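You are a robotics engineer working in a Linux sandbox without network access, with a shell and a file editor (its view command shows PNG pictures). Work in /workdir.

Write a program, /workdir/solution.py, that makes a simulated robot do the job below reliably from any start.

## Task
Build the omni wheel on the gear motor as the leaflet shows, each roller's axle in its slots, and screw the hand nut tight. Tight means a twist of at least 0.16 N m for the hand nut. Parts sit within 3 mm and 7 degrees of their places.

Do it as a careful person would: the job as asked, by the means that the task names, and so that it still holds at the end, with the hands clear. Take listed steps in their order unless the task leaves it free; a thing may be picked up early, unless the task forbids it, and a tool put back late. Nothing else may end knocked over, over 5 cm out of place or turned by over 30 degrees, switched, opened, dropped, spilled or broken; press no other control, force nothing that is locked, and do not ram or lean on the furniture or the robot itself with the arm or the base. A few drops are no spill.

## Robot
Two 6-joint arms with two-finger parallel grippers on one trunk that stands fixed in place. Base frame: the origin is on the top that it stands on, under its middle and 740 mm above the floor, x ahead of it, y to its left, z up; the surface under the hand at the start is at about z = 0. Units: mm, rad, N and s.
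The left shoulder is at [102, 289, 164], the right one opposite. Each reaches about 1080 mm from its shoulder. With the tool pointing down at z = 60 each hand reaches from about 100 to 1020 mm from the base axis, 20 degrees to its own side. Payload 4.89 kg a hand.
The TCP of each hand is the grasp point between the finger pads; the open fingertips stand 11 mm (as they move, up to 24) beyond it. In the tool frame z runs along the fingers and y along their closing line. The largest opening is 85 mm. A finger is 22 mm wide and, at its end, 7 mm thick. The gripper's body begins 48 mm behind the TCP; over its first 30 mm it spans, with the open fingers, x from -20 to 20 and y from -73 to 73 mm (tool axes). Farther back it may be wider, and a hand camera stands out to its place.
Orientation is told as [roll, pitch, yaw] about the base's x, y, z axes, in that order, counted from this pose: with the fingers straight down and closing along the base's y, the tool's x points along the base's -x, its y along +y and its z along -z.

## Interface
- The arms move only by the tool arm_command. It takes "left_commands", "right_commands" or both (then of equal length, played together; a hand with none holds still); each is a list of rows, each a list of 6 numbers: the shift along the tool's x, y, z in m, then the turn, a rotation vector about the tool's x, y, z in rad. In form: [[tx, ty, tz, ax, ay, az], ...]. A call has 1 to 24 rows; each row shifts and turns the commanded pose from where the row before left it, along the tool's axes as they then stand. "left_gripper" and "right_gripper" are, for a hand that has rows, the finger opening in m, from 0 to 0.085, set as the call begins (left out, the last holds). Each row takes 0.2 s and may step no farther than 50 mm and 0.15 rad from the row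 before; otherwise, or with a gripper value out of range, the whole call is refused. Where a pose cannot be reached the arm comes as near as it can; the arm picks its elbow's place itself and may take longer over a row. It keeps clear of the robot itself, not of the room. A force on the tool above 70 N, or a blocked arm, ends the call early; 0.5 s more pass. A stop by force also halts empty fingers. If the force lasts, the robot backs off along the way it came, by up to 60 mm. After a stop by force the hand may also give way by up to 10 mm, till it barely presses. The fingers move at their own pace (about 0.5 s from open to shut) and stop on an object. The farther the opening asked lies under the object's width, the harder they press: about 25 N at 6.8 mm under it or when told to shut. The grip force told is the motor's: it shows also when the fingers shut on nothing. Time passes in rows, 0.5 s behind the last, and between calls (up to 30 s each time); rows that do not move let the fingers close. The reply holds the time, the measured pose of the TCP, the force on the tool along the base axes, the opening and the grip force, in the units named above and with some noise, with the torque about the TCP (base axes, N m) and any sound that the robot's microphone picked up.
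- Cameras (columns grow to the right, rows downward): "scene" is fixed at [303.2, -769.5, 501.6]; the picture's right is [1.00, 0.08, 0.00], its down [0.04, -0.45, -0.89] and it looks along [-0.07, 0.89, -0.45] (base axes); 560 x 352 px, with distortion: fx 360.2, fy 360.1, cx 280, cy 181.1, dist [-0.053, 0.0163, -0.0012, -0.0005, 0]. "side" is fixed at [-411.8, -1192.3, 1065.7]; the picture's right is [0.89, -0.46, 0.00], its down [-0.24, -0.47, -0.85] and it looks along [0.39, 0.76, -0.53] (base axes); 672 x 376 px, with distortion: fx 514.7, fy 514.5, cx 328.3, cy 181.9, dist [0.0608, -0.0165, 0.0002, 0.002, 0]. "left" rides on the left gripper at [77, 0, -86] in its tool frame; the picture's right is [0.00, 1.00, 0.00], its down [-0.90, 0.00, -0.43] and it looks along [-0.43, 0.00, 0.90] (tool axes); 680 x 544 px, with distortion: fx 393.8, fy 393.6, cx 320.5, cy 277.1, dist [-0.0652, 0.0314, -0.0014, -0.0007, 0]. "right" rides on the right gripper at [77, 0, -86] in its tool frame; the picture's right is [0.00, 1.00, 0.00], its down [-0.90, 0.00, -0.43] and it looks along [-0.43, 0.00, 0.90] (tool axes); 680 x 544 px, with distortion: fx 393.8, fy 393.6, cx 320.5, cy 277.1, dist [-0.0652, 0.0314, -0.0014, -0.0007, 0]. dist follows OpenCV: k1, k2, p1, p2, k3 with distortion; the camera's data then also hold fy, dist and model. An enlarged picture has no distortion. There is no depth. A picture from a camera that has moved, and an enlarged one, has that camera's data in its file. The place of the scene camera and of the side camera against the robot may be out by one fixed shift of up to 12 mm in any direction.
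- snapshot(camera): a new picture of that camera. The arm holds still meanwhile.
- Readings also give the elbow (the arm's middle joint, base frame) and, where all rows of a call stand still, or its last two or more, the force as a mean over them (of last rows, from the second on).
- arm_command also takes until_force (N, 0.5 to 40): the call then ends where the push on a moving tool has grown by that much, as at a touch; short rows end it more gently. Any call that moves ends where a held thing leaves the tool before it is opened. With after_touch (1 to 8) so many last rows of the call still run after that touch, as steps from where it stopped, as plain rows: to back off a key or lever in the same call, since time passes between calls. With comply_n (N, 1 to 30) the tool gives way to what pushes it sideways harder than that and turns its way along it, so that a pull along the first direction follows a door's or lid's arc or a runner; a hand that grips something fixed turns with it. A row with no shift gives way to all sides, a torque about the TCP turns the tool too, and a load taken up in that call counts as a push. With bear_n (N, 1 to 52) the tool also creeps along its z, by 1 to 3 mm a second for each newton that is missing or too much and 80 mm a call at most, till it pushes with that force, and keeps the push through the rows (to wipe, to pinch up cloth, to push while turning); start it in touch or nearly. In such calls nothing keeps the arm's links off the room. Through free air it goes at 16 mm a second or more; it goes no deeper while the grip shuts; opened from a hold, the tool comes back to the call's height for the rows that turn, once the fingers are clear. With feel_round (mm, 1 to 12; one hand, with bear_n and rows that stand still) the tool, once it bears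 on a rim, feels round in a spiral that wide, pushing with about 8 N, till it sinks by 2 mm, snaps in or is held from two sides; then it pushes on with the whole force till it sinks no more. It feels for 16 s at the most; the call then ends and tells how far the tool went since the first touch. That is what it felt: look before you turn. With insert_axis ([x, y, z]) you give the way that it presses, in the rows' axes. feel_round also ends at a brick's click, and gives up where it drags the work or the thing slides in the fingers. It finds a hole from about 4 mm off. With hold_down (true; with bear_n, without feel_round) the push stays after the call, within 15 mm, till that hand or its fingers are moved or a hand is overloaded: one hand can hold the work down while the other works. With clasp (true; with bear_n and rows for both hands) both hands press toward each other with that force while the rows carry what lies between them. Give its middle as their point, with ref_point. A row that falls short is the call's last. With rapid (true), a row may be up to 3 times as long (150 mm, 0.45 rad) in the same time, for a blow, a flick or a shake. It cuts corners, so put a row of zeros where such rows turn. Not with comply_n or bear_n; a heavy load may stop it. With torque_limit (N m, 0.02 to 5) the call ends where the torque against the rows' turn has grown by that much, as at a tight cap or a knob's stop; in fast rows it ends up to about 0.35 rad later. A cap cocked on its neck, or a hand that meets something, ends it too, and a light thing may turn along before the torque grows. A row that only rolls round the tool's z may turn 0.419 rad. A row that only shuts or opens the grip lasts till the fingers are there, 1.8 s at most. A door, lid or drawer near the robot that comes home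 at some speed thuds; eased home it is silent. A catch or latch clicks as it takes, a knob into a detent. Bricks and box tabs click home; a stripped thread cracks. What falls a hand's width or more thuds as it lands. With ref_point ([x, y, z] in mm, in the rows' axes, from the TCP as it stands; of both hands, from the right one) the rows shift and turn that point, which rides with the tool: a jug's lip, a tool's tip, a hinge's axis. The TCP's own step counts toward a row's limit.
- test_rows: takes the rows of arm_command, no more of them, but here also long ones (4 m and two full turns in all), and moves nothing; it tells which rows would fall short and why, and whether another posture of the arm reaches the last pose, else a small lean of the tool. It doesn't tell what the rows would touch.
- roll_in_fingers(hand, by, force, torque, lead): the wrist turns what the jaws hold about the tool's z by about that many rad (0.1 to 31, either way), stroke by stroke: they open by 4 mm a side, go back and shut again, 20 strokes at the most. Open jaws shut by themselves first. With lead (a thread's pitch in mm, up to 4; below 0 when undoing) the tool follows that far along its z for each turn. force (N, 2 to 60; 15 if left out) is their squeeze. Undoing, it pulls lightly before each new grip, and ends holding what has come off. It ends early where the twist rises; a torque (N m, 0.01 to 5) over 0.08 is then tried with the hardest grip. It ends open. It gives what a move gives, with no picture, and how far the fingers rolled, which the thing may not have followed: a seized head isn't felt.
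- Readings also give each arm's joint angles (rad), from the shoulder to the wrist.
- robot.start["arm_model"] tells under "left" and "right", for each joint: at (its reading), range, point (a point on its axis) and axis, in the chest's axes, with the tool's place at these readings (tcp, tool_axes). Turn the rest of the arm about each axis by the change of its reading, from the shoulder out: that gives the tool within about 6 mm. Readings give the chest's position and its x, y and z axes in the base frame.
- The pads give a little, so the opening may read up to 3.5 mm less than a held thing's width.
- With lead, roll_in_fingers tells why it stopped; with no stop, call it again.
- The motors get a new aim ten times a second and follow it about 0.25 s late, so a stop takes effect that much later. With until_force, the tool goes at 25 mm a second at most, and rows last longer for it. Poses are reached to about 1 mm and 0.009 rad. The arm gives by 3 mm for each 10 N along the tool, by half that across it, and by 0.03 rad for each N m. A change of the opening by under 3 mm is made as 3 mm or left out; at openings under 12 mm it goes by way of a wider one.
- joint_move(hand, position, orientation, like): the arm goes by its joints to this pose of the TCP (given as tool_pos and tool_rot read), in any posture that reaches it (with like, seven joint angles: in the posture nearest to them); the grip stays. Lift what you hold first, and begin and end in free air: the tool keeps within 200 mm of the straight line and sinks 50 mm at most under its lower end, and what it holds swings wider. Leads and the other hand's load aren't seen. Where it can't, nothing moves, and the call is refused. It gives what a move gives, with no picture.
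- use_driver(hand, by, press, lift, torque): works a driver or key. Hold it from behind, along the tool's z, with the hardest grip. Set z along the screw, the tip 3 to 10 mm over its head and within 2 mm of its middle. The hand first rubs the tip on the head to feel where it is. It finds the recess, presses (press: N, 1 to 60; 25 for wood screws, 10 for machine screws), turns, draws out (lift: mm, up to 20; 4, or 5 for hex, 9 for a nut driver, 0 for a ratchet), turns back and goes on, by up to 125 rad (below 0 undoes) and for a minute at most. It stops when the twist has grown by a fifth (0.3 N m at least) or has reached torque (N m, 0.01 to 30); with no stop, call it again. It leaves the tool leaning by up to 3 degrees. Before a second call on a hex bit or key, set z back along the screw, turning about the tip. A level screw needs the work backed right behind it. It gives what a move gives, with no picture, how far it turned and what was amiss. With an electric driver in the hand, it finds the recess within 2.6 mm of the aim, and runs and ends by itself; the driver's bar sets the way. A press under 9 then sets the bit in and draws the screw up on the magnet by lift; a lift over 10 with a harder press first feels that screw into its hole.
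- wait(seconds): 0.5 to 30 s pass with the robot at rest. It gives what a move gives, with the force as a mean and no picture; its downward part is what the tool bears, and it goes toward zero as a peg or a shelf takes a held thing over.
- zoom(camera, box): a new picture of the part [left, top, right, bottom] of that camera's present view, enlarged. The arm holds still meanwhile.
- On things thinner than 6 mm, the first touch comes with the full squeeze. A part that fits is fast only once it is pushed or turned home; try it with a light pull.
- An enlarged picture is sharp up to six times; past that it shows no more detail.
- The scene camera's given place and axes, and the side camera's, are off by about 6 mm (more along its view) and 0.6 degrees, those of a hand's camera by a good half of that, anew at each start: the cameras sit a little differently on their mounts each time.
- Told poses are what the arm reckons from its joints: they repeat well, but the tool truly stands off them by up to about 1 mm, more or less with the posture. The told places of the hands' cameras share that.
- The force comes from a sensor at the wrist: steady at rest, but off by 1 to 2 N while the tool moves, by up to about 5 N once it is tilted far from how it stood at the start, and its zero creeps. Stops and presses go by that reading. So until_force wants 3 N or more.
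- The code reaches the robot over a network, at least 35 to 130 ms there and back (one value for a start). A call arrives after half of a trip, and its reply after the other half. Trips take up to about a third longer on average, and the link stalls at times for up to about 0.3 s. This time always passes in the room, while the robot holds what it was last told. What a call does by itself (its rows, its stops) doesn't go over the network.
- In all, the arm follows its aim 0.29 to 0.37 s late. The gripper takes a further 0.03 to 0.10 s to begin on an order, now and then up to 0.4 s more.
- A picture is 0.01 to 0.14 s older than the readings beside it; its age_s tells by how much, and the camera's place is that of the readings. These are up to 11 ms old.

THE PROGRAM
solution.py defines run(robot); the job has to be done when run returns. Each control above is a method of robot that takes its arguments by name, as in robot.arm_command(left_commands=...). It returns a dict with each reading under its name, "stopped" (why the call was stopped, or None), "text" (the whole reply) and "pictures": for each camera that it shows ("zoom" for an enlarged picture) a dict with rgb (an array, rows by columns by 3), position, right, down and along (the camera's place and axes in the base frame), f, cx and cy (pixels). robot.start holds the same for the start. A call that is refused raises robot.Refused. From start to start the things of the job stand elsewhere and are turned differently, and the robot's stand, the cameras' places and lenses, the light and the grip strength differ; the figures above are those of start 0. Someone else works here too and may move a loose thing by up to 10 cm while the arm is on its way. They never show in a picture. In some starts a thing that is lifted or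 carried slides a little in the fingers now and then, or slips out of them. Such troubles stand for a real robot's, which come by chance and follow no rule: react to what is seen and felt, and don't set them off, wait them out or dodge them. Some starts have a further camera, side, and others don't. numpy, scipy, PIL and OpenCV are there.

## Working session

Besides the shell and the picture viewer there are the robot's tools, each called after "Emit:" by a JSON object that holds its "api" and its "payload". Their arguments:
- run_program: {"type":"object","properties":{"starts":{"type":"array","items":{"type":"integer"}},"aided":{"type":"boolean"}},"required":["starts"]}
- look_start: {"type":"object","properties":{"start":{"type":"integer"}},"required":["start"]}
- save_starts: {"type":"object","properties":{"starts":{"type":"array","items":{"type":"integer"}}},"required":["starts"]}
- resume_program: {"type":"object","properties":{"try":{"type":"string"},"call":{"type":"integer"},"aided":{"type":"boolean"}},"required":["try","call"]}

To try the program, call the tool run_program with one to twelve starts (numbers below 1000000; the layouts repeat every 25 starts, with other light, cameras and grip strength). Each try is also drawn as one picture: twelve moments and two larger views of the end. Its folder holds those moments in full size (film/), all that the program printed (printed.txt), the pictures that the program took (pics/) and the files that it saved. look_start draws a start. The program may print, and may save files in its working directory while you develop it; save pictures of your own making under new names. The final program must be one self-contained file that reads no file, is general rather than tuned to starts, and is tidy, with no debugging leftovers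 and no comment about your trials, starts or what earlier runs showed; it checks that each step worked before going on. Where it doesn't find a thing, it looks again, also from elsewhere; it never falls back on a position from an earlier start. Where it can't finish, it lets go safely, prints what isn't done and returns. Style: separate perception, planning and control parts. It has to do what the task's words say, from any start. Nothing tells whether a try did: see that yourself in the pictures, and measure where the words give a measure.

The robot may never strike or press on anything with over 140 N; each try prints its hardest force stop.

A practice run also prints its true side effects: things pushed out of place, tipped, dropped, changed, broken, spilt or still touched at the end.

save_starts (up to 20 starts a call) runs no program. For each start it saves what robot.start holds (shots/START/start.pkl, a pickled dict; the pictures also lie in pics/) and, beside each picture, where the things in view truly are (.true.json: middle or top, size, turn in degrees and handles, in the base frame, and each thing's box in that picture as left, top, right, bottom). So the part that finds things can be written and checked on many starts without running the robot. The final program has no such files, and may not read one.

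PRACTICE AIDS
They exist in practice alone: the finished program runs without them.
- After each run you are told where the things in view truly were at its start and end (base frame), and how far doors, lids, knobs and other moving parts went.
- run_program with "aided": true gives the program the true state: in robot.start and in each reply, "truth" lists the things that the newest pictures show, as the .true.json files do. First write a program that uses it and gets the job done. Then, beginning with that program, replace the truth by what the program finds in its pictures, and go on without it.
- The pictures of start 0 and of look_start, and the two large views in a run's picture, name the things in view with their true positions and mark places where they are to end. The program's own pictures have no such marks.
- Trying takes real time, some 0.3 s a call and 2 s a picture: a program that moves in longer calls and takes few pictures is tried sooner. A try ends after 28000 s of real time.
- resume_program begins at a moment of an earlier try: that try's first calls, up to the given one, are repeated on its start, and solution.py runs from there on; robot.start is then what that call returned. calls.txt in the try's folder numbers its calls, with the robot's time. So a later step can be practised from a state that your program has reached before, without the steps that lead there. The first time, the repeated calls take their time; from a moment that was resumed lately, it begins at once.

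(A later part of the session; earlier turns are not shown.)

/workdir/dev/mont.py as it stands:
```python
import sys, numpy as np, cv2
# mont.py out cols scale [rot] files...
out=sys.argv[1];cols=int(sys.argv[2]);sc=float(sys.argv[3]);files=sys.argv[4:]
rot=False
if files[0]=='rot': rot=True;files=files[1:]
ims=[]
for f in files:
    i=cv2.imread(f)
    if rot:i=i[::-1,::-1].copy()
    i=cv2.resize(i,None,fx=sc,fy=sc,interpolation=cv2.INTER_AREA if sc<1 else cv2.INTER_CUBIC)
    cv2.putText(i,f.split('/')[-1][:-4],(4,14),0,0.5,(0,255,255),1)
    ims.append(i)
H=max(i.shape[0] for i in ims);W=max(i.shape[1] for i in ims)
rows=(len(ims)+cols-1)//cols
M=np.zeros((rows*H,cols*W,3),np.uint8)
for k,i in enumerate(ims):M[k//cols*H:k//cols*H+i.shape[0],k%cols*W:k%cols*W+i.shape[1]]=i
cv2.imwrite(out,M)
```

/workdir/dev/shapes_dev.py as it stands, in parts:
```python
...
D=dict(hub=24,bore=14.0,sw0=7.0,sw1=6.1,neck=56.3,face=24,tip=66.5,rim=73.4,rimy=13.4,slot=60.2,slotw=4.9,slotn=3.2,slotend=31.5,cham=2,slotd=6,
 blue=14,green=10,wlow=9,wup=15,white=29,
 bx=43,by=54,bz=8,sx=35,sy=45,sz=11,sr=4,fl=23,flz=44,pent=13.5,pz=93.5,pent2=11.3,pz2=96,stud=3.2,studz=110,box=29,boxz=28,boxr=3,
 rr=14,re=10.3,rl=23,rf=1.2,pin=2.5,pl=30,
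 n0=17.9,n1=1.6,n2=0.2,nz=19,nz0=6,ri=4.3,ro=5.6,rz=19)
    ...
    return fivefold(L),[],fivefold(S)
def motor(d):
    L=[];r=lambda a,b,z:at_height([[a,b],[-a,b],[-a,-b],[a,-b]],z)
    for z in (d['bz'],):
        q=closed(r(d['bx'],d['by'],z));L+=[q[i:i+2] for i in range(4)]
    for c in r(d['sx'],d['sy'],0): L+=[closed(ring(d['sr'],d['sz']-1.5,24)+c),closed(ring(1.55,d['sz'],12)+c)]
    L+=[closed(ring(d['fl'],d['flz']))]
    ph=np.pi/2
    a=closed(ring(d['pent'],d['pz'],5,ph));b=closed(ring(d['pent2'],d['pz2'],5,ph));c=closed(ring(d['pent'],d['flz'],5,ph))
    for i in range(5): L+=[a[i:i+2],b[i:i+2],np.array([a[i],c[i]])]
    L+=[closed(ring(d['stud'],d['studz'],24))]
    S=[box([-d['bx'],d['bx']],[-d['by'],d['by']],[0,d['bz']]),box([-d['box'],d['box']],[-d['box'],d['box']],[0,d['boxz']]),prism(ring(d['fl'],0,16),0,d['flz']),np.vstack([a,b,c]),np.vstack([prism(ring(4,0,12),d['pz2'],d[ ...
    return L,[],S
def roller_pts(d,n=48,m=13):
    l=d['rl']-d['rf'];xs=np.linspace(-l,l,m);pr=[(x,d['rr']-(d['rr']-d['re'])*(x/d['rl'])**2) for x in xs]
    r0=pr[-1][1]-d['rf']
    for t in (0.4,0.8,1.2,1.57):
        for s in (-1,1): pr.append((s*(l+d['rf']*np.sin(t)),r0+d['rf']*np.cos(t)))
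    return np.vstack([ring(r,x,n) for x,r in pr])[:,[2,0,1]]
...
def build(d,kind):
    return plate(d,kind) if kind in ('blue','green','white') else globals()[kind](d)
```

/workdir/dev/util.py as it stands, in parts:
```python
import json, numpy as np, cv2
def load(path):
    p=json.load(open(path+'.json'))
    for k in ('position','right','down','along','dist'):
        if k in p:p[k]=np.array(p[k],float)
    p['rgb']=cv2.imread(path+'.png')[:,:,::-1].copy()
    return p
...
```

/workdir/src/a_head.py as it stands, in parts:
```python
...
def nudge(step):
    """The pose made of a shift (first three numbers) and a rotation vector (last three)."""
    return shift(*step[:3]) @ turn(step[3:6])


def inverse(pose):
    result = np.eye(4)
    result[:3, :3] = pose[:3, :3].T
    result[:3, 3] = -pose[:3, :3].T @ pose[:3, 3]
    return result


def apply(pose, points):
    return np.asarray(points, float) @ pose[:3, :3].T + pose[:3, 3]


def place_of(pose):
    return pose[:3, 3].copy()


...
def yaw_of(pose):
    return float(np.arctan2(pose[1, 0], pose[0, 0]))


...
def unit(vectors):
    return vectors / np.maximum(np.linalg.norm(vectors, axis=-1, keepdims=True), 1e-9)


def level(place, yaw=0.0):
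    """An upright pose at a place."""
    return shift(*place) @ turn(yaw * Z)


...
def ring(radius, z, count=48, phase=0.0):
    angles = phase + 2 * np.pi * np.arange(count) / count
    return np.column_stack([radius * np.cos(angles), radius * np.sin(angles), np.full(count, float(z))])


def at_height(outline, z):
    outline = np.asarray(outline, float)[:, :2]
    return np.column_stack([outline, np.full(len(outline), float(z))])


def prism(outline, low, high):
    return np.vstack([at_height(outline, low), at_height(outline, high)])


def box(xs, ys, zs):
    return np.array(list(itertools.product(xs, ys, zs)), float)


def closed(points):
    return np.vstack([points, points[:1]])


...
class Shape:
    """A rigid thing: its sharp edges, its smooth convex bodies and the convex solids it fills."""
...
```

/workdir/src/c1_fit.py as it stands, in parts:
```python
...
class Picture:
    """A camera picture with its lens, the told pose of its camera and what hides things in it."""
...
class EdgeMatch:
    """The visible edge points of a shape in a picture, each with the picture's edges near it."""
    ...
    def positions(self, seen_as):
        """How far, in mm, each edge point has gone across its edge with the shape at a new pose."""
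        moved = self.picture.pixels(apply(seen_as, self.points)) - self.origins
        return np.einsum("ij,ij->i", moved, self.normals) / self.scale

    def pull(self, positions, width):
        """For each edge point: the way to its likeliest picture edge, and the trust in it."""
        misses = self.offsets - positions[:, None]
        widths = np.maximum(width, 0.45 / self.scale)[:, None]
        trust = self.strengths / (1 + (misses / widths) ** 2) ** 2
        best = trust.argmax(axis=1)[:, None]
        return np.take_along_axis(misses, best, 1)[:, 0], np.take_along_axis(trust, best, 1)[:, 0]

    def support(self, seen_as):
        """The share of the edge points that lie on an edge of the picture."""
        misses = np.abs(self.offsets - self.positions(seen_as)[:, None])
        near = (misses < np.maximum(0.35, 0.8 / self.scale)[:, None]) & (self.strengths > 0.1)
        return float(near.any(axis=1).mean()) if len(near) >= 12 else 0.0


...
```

```bash
cd /workdir; cat > dev/ba.py <<'E'
import sys,glob,json;sys.path.insert(0,'dev')
from shapes_dev import *
exec(open('src/c1_fit.py').read())
from util import load
np.set_printoptions(precision=3,suppress=True,linewidth=170)
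files=sorted(glob.glob('runs/008_start0/pics/*zoom.png'))
kinds=['motor']*8+['white']*5+['roller']*5+['green']*4+['nut']*5+['blue']*5
pics=[Picture(load(f[:-4])) for f in files]
rad=np.radians
P0={'motor':level([267,84,0]),'white':level([380,187,0],rad(10+180)),'roller':level([238,-120,20],0),'green':level([443,-239.3,0],rad(5)),'nut':level([122,-44,0],rad(175)),'blue':level([324,495,0],rad(182))}
free=dict(hub=1,bore=1,sw0=1,sw1=1,neck=1,face=1,tip=1,rim=1,rimy=1,bulge=1,slot=1,slotw=1,slotn=1,slotend=1,cham=1,slotd=1,blue=.3,green=.3,wlow=1,wup=1,white=.3,bx=1,by=1,bz=1,sx=1,sy=1,sz=1,sr=1,fl=1,flz=1,pent=1,pz=1,pent2=1,pz2=1,stud=1,studz=1,rr=1,re=1,rl=1,rf=.5,pin=1,pl=1,n0=1,n1=1,n2=1,nz=1,nz0=1,ri=1,ro=1,rz=1)
D['bulge']=0.5
names=list(free);K=list(P0)
nS=len(names);x=np.zeros(nS+6*len(K)+12+6*len(pics))
sig=np.array([free[n] for n in names]+[5,5,.3,1e-4,1e-4,.05]*len(K)+[3,3,3,.006,.006,.006]*2+[.3,.3,.3,.001,.001,.001]*len(pics))
iO=lambda k:nS+6*K.index(k); iC=lambda k:nS+6*len(K)+6*(k=='blue'); iV=lambda i:nS+6*len(K)+12+6*i
dd=lambda x:{**D,**{n:D[n]+x[j] for j,n in enumerate(names)}}
def seen(x,i):
    k=kinds[i];return inverse(pics[i].told@nudge(x[iC(k):])@nudge(x[iV(i):]))@P0[k]@nudge(x[iO(k):])
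class Fixed(Shape):
    def __init__(s,k,d):
        s.k=k;L,B,S=build(d,k);super().__init__([],[],S)
        s.cnt=[max(1,round(np.linalg.norm(np.diff(l,axis=0),axis=1).sum()/1.5)) for l in L];s.sel=[]
    def pts(s,d):
        L,B,S=s.cache(d);out=[];t=[]
        for l,n in zip(L,s.cnt):
            u=(np.arange(n)+.5)/n*(len(l)-1);i=u.astype(int);out.append(l[i]+(l[i+1]-l[i])*(u-i)[:,None]);t.append(unit(l[i+1]-l[i]))
        for b,(i,j,f) in zip(B,s.sel): out.append(b[i]+(b[j]-b[i])*f[:,None]);t.append(unit(b[j]-b[i]))
        return np.vstack(out),np.vstack(t)
    def cache(s,d):
        key=(s.k,tuple(d.values()))
        if key not in C:C[key]=build(d,s.k)
        return C[key]
    def outline_from(s,eye):
        s.sel=[]
        for b in s.cache(s.d)[1]:
            r=b-eye;a=unit(r.mean(0));v=ConvexHull((r@np.linalg.svd(a[None])[2][1:].T)/(r@a)[:,None]).vertices;w=np.roll(v,-1)
            I=[];J=[];F=[]
            for p,q in zip(v,w):
                n=max(1,round(np.linalg.norm(b[p]-b[q])/1.0));I+=[p]*n;J+=[q]*n;F+=list((np.arange(n)+.5)/n)
            s.sel.append((np.array(I),np.array(J),np.array(F)))
        s.all=s.pts(s.d);return s.all
import copy
for it,reach in enumerate([7,5,4,3,2,1.5,1,1,.8,.8]):
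    C={};d=dd(x);H=np.diag(1/sig**2);g=-x/sig**2;M=[];J=[]
    sh={k:Fixed(k,d) for k in K}
    for i,p in enumerate(pics):
        s=copy.copy(sh[kinds[i]]);s.d=d;T=seen(x,i);m=EdgeMatch(p,s,T,reach)
        look={tuple(q):j for j,q in enumerate(s.all[0])};idx=np.array([look[tuple(q)] for q in m.points])
        cols={}
        for j in [*range(iO(kinds[i]),iO(kinds[i])+6),*range(iC(kinds[i]),iC(kinds[i])+6),*range(iV(i),iV(i)+6)]:
            y=x.copy();e=1e-3 if (j-nS)%6<3 else 1e-5;y[j]+=e;cols[j]=m.positions(seen(y,i))/e
        if it>=3:
            base=m.points
            for j in range(nS):
                y=x.copy();y[j]+=1e-3
                if i==kinds.index(kinds[i]):
                    used=globals().setdefault('U',{});used[kinds[i],j]=np.abs(s.pts(dd(y))[0]-s.all[0]).max()>1e-7
                if U[kinds[i],j]: m.points=s.pts(dd(y))[0][idx];cols[j]=m.positions(T)/1e-3
            m.points=base
        M.append(m);J.append((np.array(list(cols)),np.column_stack(list(cols.values()))))
    dx=np.zeros_like(x)
    for w in np.geomspace(reach/2,max(reach/6,.15),6):
        H=np.diag(1/sig**2);g=-(x+dx)/sig**2
        for m,(c,j) in zip(M,J):
            r,t=m.pull(j@dx[c],w);W=j.T*t/max(w,.3)**2;H[np.ix_(c,c)]+=W@j;g[c]+=W@r
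        dx+=np.linalg.solve(H,g)
    x+=dx
print({n:round(float(v),2) for n,v in dd(x).items()})
print('cams',x[iC('motor'):][:6],x[iC('blue'):][:6])
for k in K: T=P0[k]@nudge(x[iO(k):]);print(k,T[:3,3],np.degrees(yaw_of(T)))
d=dd(x);json.dump(d,open('dev/dims.json','w'))
tiles=[]
for i,p in enumerate(pics):
    s=Shape(*build(d,kinds[i]));T=seen(x,i);m=EdgeMatch(p,s,T,1)
    c=place_of(T);print(i,kinds[i],apply(nudge(x[iV(i):]),c)-c,round(m.support(T),2))
    im=load(files[i][:-4])['rgb'][:,:,::-1].copy();r,t=m.pull(m.positions(T),.3)
    for o,a in zip(m.origins,np.abs(r)): cv2.circle(im,tuple(np.round(o*8).astype(int)),9,(0,255,0) if a<.15 else (0,255,255) if a<.35 else (0,0,255),-1,cv2.LINE_AA,3)
    cv2.imwrite(f'v/ba{i}.png',im)
E
time python3 dev/ba.py; python3 dev/mont.py v/a.png 3 1 v/ba{1,9,14,19,24,28}.png
```

```text
{'hub': 23.96, 'bore': 14.36, 'sw0': 6.89, 'sw1': 6.12, 'neck': 56.12, 'face': 23.66, 'tip': 66.59, 'rim': 73.16, 'rimy': 13.22, 'slot': 60.21, 'slotw': 4.87, 'slotn': 3.47, 'slotend': 32.03, 'cham': 1.36, 'slotd': 7.16, 'blue': 13.31, 'green': 9.21, 'wlow': 8.7, 'wup': 14.96, 'white': 28.58, 'bx': 43.49, 'by': 53.69, 'bz': 7.55, 'sx': 35.06, 'sy': 45.08, 'sz': 10.37, 'sr': 4.28, 'fl': 22.49, 'flz': 45.59, 'pent': 13.63, 'pz': 93.79, 'pent2': 11.22, 'pz2': 96.9, 'stud': 3.02, 'studz': 110.83, 'box': 29.0, 'boxz': 28.0, 'boxr': 3.0, 'rr': 14.06, 're': 10.63, 'rl': 22.15, 'rf': 2.07, 'pin': 2.13, 'pl': 30.17, 'n0': 18.14, 'n1': 1.78, 'n2': 0.0, 'nz': 18.37, 'nz0': 6.18, 'ri': 4.59, 'ro': 5.86, 'rz': 18.66, 'bulge': 0.81}
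cams [-2.251  0.464 -2.31  -0.005  0.     0.003] [ 0.901  2.334 -2.543  0.004  0.003 -0.003]
motor [269.932  80.397   0.227] -0.025556714856779166
white [379.384 188.056   0.083] -169.86993036129644
roller [ 238.24  -119.483   19.99 ] 0.4195374558938741
green [ 448.734 -238.441    0.2  ] 4.718868733747942
nut [121.9   -43.196  -0.07 ] 174.58505008084074
blue [324.818 494.11   -0.076] -178.25174862244705
0 motor [-0.013  0.37  -0.065] 1.0
1 motor [-0.089 -0.157 -0.211] 0.89
2 motor [ 0.203 -0.049  0.542] 0.93
3 motor [ 0.38   0.227 -0.191] 0.97
4 motor [-0.011 -0.048 -0.088] 0.96
5 motor [-0.156 -0.492  0.218] 0.99
6 motor [-0.063 -0.251 -0.022] 1.0
7 motor [-0.112  0.193 -0.141] 0.98
8 white [-0.142  0.005 -0.053] 0.91
9 white [ 0.101 -0.14  -0.112] 0.96
10 white [-0.007 -0.131  0.111] 0.94
11 white [ 0.004 -0.141 -0.226] 0.96
12 white [0.141 0.088 0.093] 0.94
13 roller [ 0.055  0.155 -0.032] 0.85
14 roller [ 0.034 -0.088 -0.035] 0.92
15 roller [-0.023  0.393  0.109] 0.94
16 roller [-0.043  0.095 -0.015] 0.94
17 roller [-0.232 -0.017  0.036] 0.87
18 green [0.045 0.209 0.206] 0.88
19 green [ 0.021 -0.168 -0.165] 0.98
20 green [ 0.148 -0.232  0.051] 0.97
21 green [-0.14   0.035 -0.065] 0.93
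22 nut [-0.043 -0.123 -0.042] 0.98
23 nut [-0.203  0.147  0.049] 0.97
24 nut [ 0.024 -0.037  0.012] 0.92
25 nut [0.051 0.013 0.084] 0.99
26 nut [ 0.086  0.046 -0.093] 0.99
27 blue [ 0.232 -0.196 -0.358] 0.91
28 blue [-0.341 -0.21   0.123] 0.96
29 blue [-0.128  0.139  0.167] 0.95
30 blue [ 0.208  0.049 -0.011] 0.96
31 blue [0.055 0.208 0.065] 0.93
real	0m22.582s
user	0m23.441s
sys	0m0.214s
```

View /workdir/v/a.png

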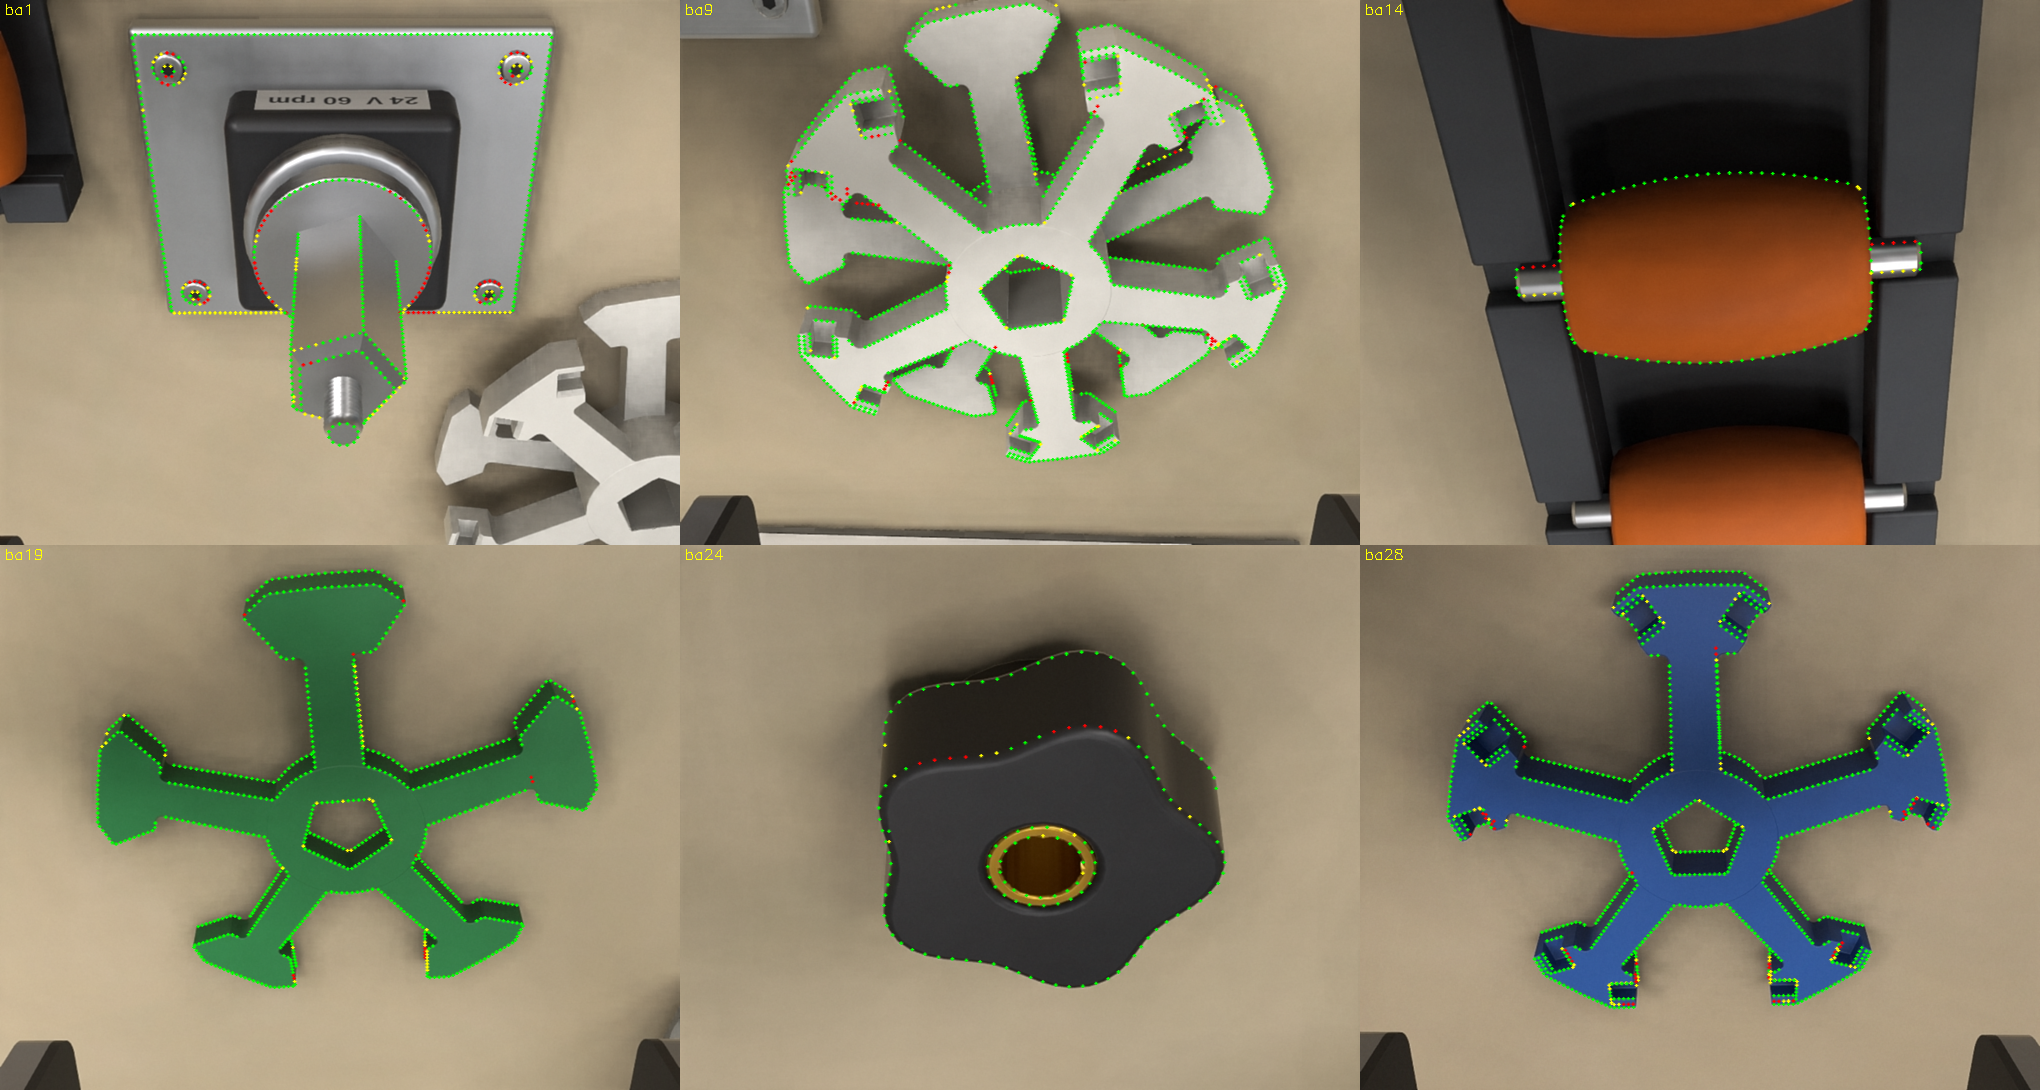

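```bash
cd /workdir; python3 - <<'E'
s=open('dev/shapes_dev.py').read()
a=s.index('def motor(d)');b=s.index('def roller_pts')
s=s[:a]+'''def rbox(hx,hy,lo,hi,r):
    ball=np.vstack([ring(r*np.cos(t),r*np.sin(t),12) for t in (0,0.5,1.0)]+[[[0,0,r]]])
    out=[]
    for sx in (-1,1):
        for sy in (-1,1):
            q=ball[(ball[:,0]>=-1e-6)&(ball[:,1]>=-1e-6)]*[sx,sy,1];c=np.array([sx*(hx-r),sy*(hy-r),0])
            out+=[q+c+[0,0,hi-r],q*[1,1,-1]+c+[0,0,lo+r]]
    return np.vstack(out)
def motor(d):
    L=[];r=lambda a,b,z:at_height([[a,b],[-a,b],[-a,-b],[a,-b]],z)
    for c in r(d['sx'],d['sy'],0): L+=[closed(ring(d['sh'],d['sz'],12)+c)]
    L+=[closed(ring(d['fl'],d['flz']))]
    q=closed(np.array([[d['labx'],-d['laby'],d['lab0']],[d['labx'],d['laby'],d['lab0']],[d['labx'],d['laby'],d['lab1']],[d['labx'],-d['laby'],d['lab1']]]))
    ph=np.pi/2
    a=closed(ring(d['pent'],d['pz'],5,ph));b=closed(ring(d['pent2'],d['pz2'],5,ph));c=closed(ring(d['pent'],d['flz'],5,ph))
    for i in range(5): L+=[a[i:i+2],b[i:i+2],np.array([a[i],c[i]]),c[i:i+2]]
    L+=[closed(ring(d['stud'],d['studz'],24))]
    B=[rbox(d['bx'],d['by'],0,d['bz'],d['br']),rbox(d['box'],d['box'],d['boxz0'],d['boxz'],d['boxr'])]
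    S=[box([-d['bx']+1,d['bx']-1],[-d['by']+1,d['by']-1],[0,d['bz']-.5]),rbox(d['box'],d['box'],d['boxz0'],d['boxz'],d['boxr'])[::3],prism(ring(25.5,0,16),0,36),prism(ring(d['fl'],0,16),0,d['flz']),np.vstack([a,b,c]),np.vstack([prism(ring(4,0,12),d['pz2'],d['studz']-1),ring(d['stud'],d['studz'],12)])]
    return L,B,S
'''+s[b:]
s+='''
import json
D.update(json.load(open('/workdir/dev/dims.json')));D.update(sh=1.55,labx=-29,laby=20,lab0=12,lab1=22,br=1,boxz0=8,bx=44,by=54,bz=8,boxz=30)
'''
open('dev/shapes_dev.py','w').write(s)
s=open('dev/ba.py').read()
s=s.replace("sr=1,","sh=.5,br=.5,box=1,boxz=2,boxz0=1,boxr=1,").replace("D['bulge']=0.5","").replace("level([267,84,0])","level([269,82,0])").replace("open('dev/dims.json','w')","open('dev/dims2.json','w')")
open('dev/ba.py','w').write(s)
E
python3 dev/ba.py | head -16;  python3 dev/mont.py v/a.png 3 1 v/ba{1,2,4}.png runs/004_start0/pics/0{14,17}_zoom.png v/ba0.png
```

```text
{'hub': 23.97, 'bore': 14.37, 'sw0': 6.9, 'sw1': 6.12, 'neck': 56.15, 'face': 23.67, 'tip': 66.63, 'rim': 73.2, 'rimy': 13.23, 'slot': 60.24, 'slotw': 4.87, 'slotn': 3.47, 'slotend': 32.04, 'cham': 1.35, 'slotd': 7.17, 'blue': 13.28, 'green': 9.18, 'wlow': 8.61, 'wup': 14.89, 'white': 28.51, 'bx': 43.72, 'by': 53.97, 'bz': 8.51, 'sx': 35.14, 'sy': 45.17, 'sz': 9.68, 'sr': 4.28, 'fl': 22.56, 'flz': 44.84, 'pent': 13.67, 'pz': 93.2, 'pent2': 11.26, 'pz2': 96.26, 'stud': 3.03, 'studz': 110.21, 'box': 30.14, 'boxz': 27.51, 'boxr': 3.91, 'rr': 14.07, 're': 10.63, 'rl': 22.23, 'rf': 2.44, 'pin': 2.12, 'pl': 30.19, 'n0': 18.17, 'n1': 1.79, 'n2': 0.0, 'nz': 18.18, 'nz0': 5.99, 'ri': 4.6, 'ro': 5.87, 'rz': 18.47, 'bulge': 0.81, 'sh': 1.44, 'labx': -29.0, 'laby': 20.0, 'lab0': 12.0, 'lab1': 22.0, 'br': 2.43, 'boxz0': 8.0}
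cams [-2.236  0.444 -2.418 -0.005  0.     0.004] [ 0.901  2.326 -2.64   0.003  0.003 -0.003]
motor [269.977  80.493   0.321] -0.06553799351109954
white [379.375 188.048   0.122] -169.9018396181213
roller [ 238.227 -119.504   19.963] 0.3843917324854294
green [ 448.705 -238.447    0.195] 4.685977444354203
nut [121.877 -43.193  -0.051] 174.54706379583513
blue [324.819 494.111  -0.074] -178.25065476979532
0 motor [ 0.085  0.464 -0.079] 0.98
1 motor [-0.021 -0.556 -0.508] 0.85
2 motor [ 0.311 -0.607  0.799] 0.91
3 motor [ 0.406  0.191 -0.215] 0.98
4 motor [-0.06  -0.033 -0.025] 0.88
5 motor [-0.258 -0.584  0.176] 0.84
6 motor [-0.196 -0.216 -0.152] 0.99
7 motor [-0.006  0.222 -0.24 ] 0.87
```

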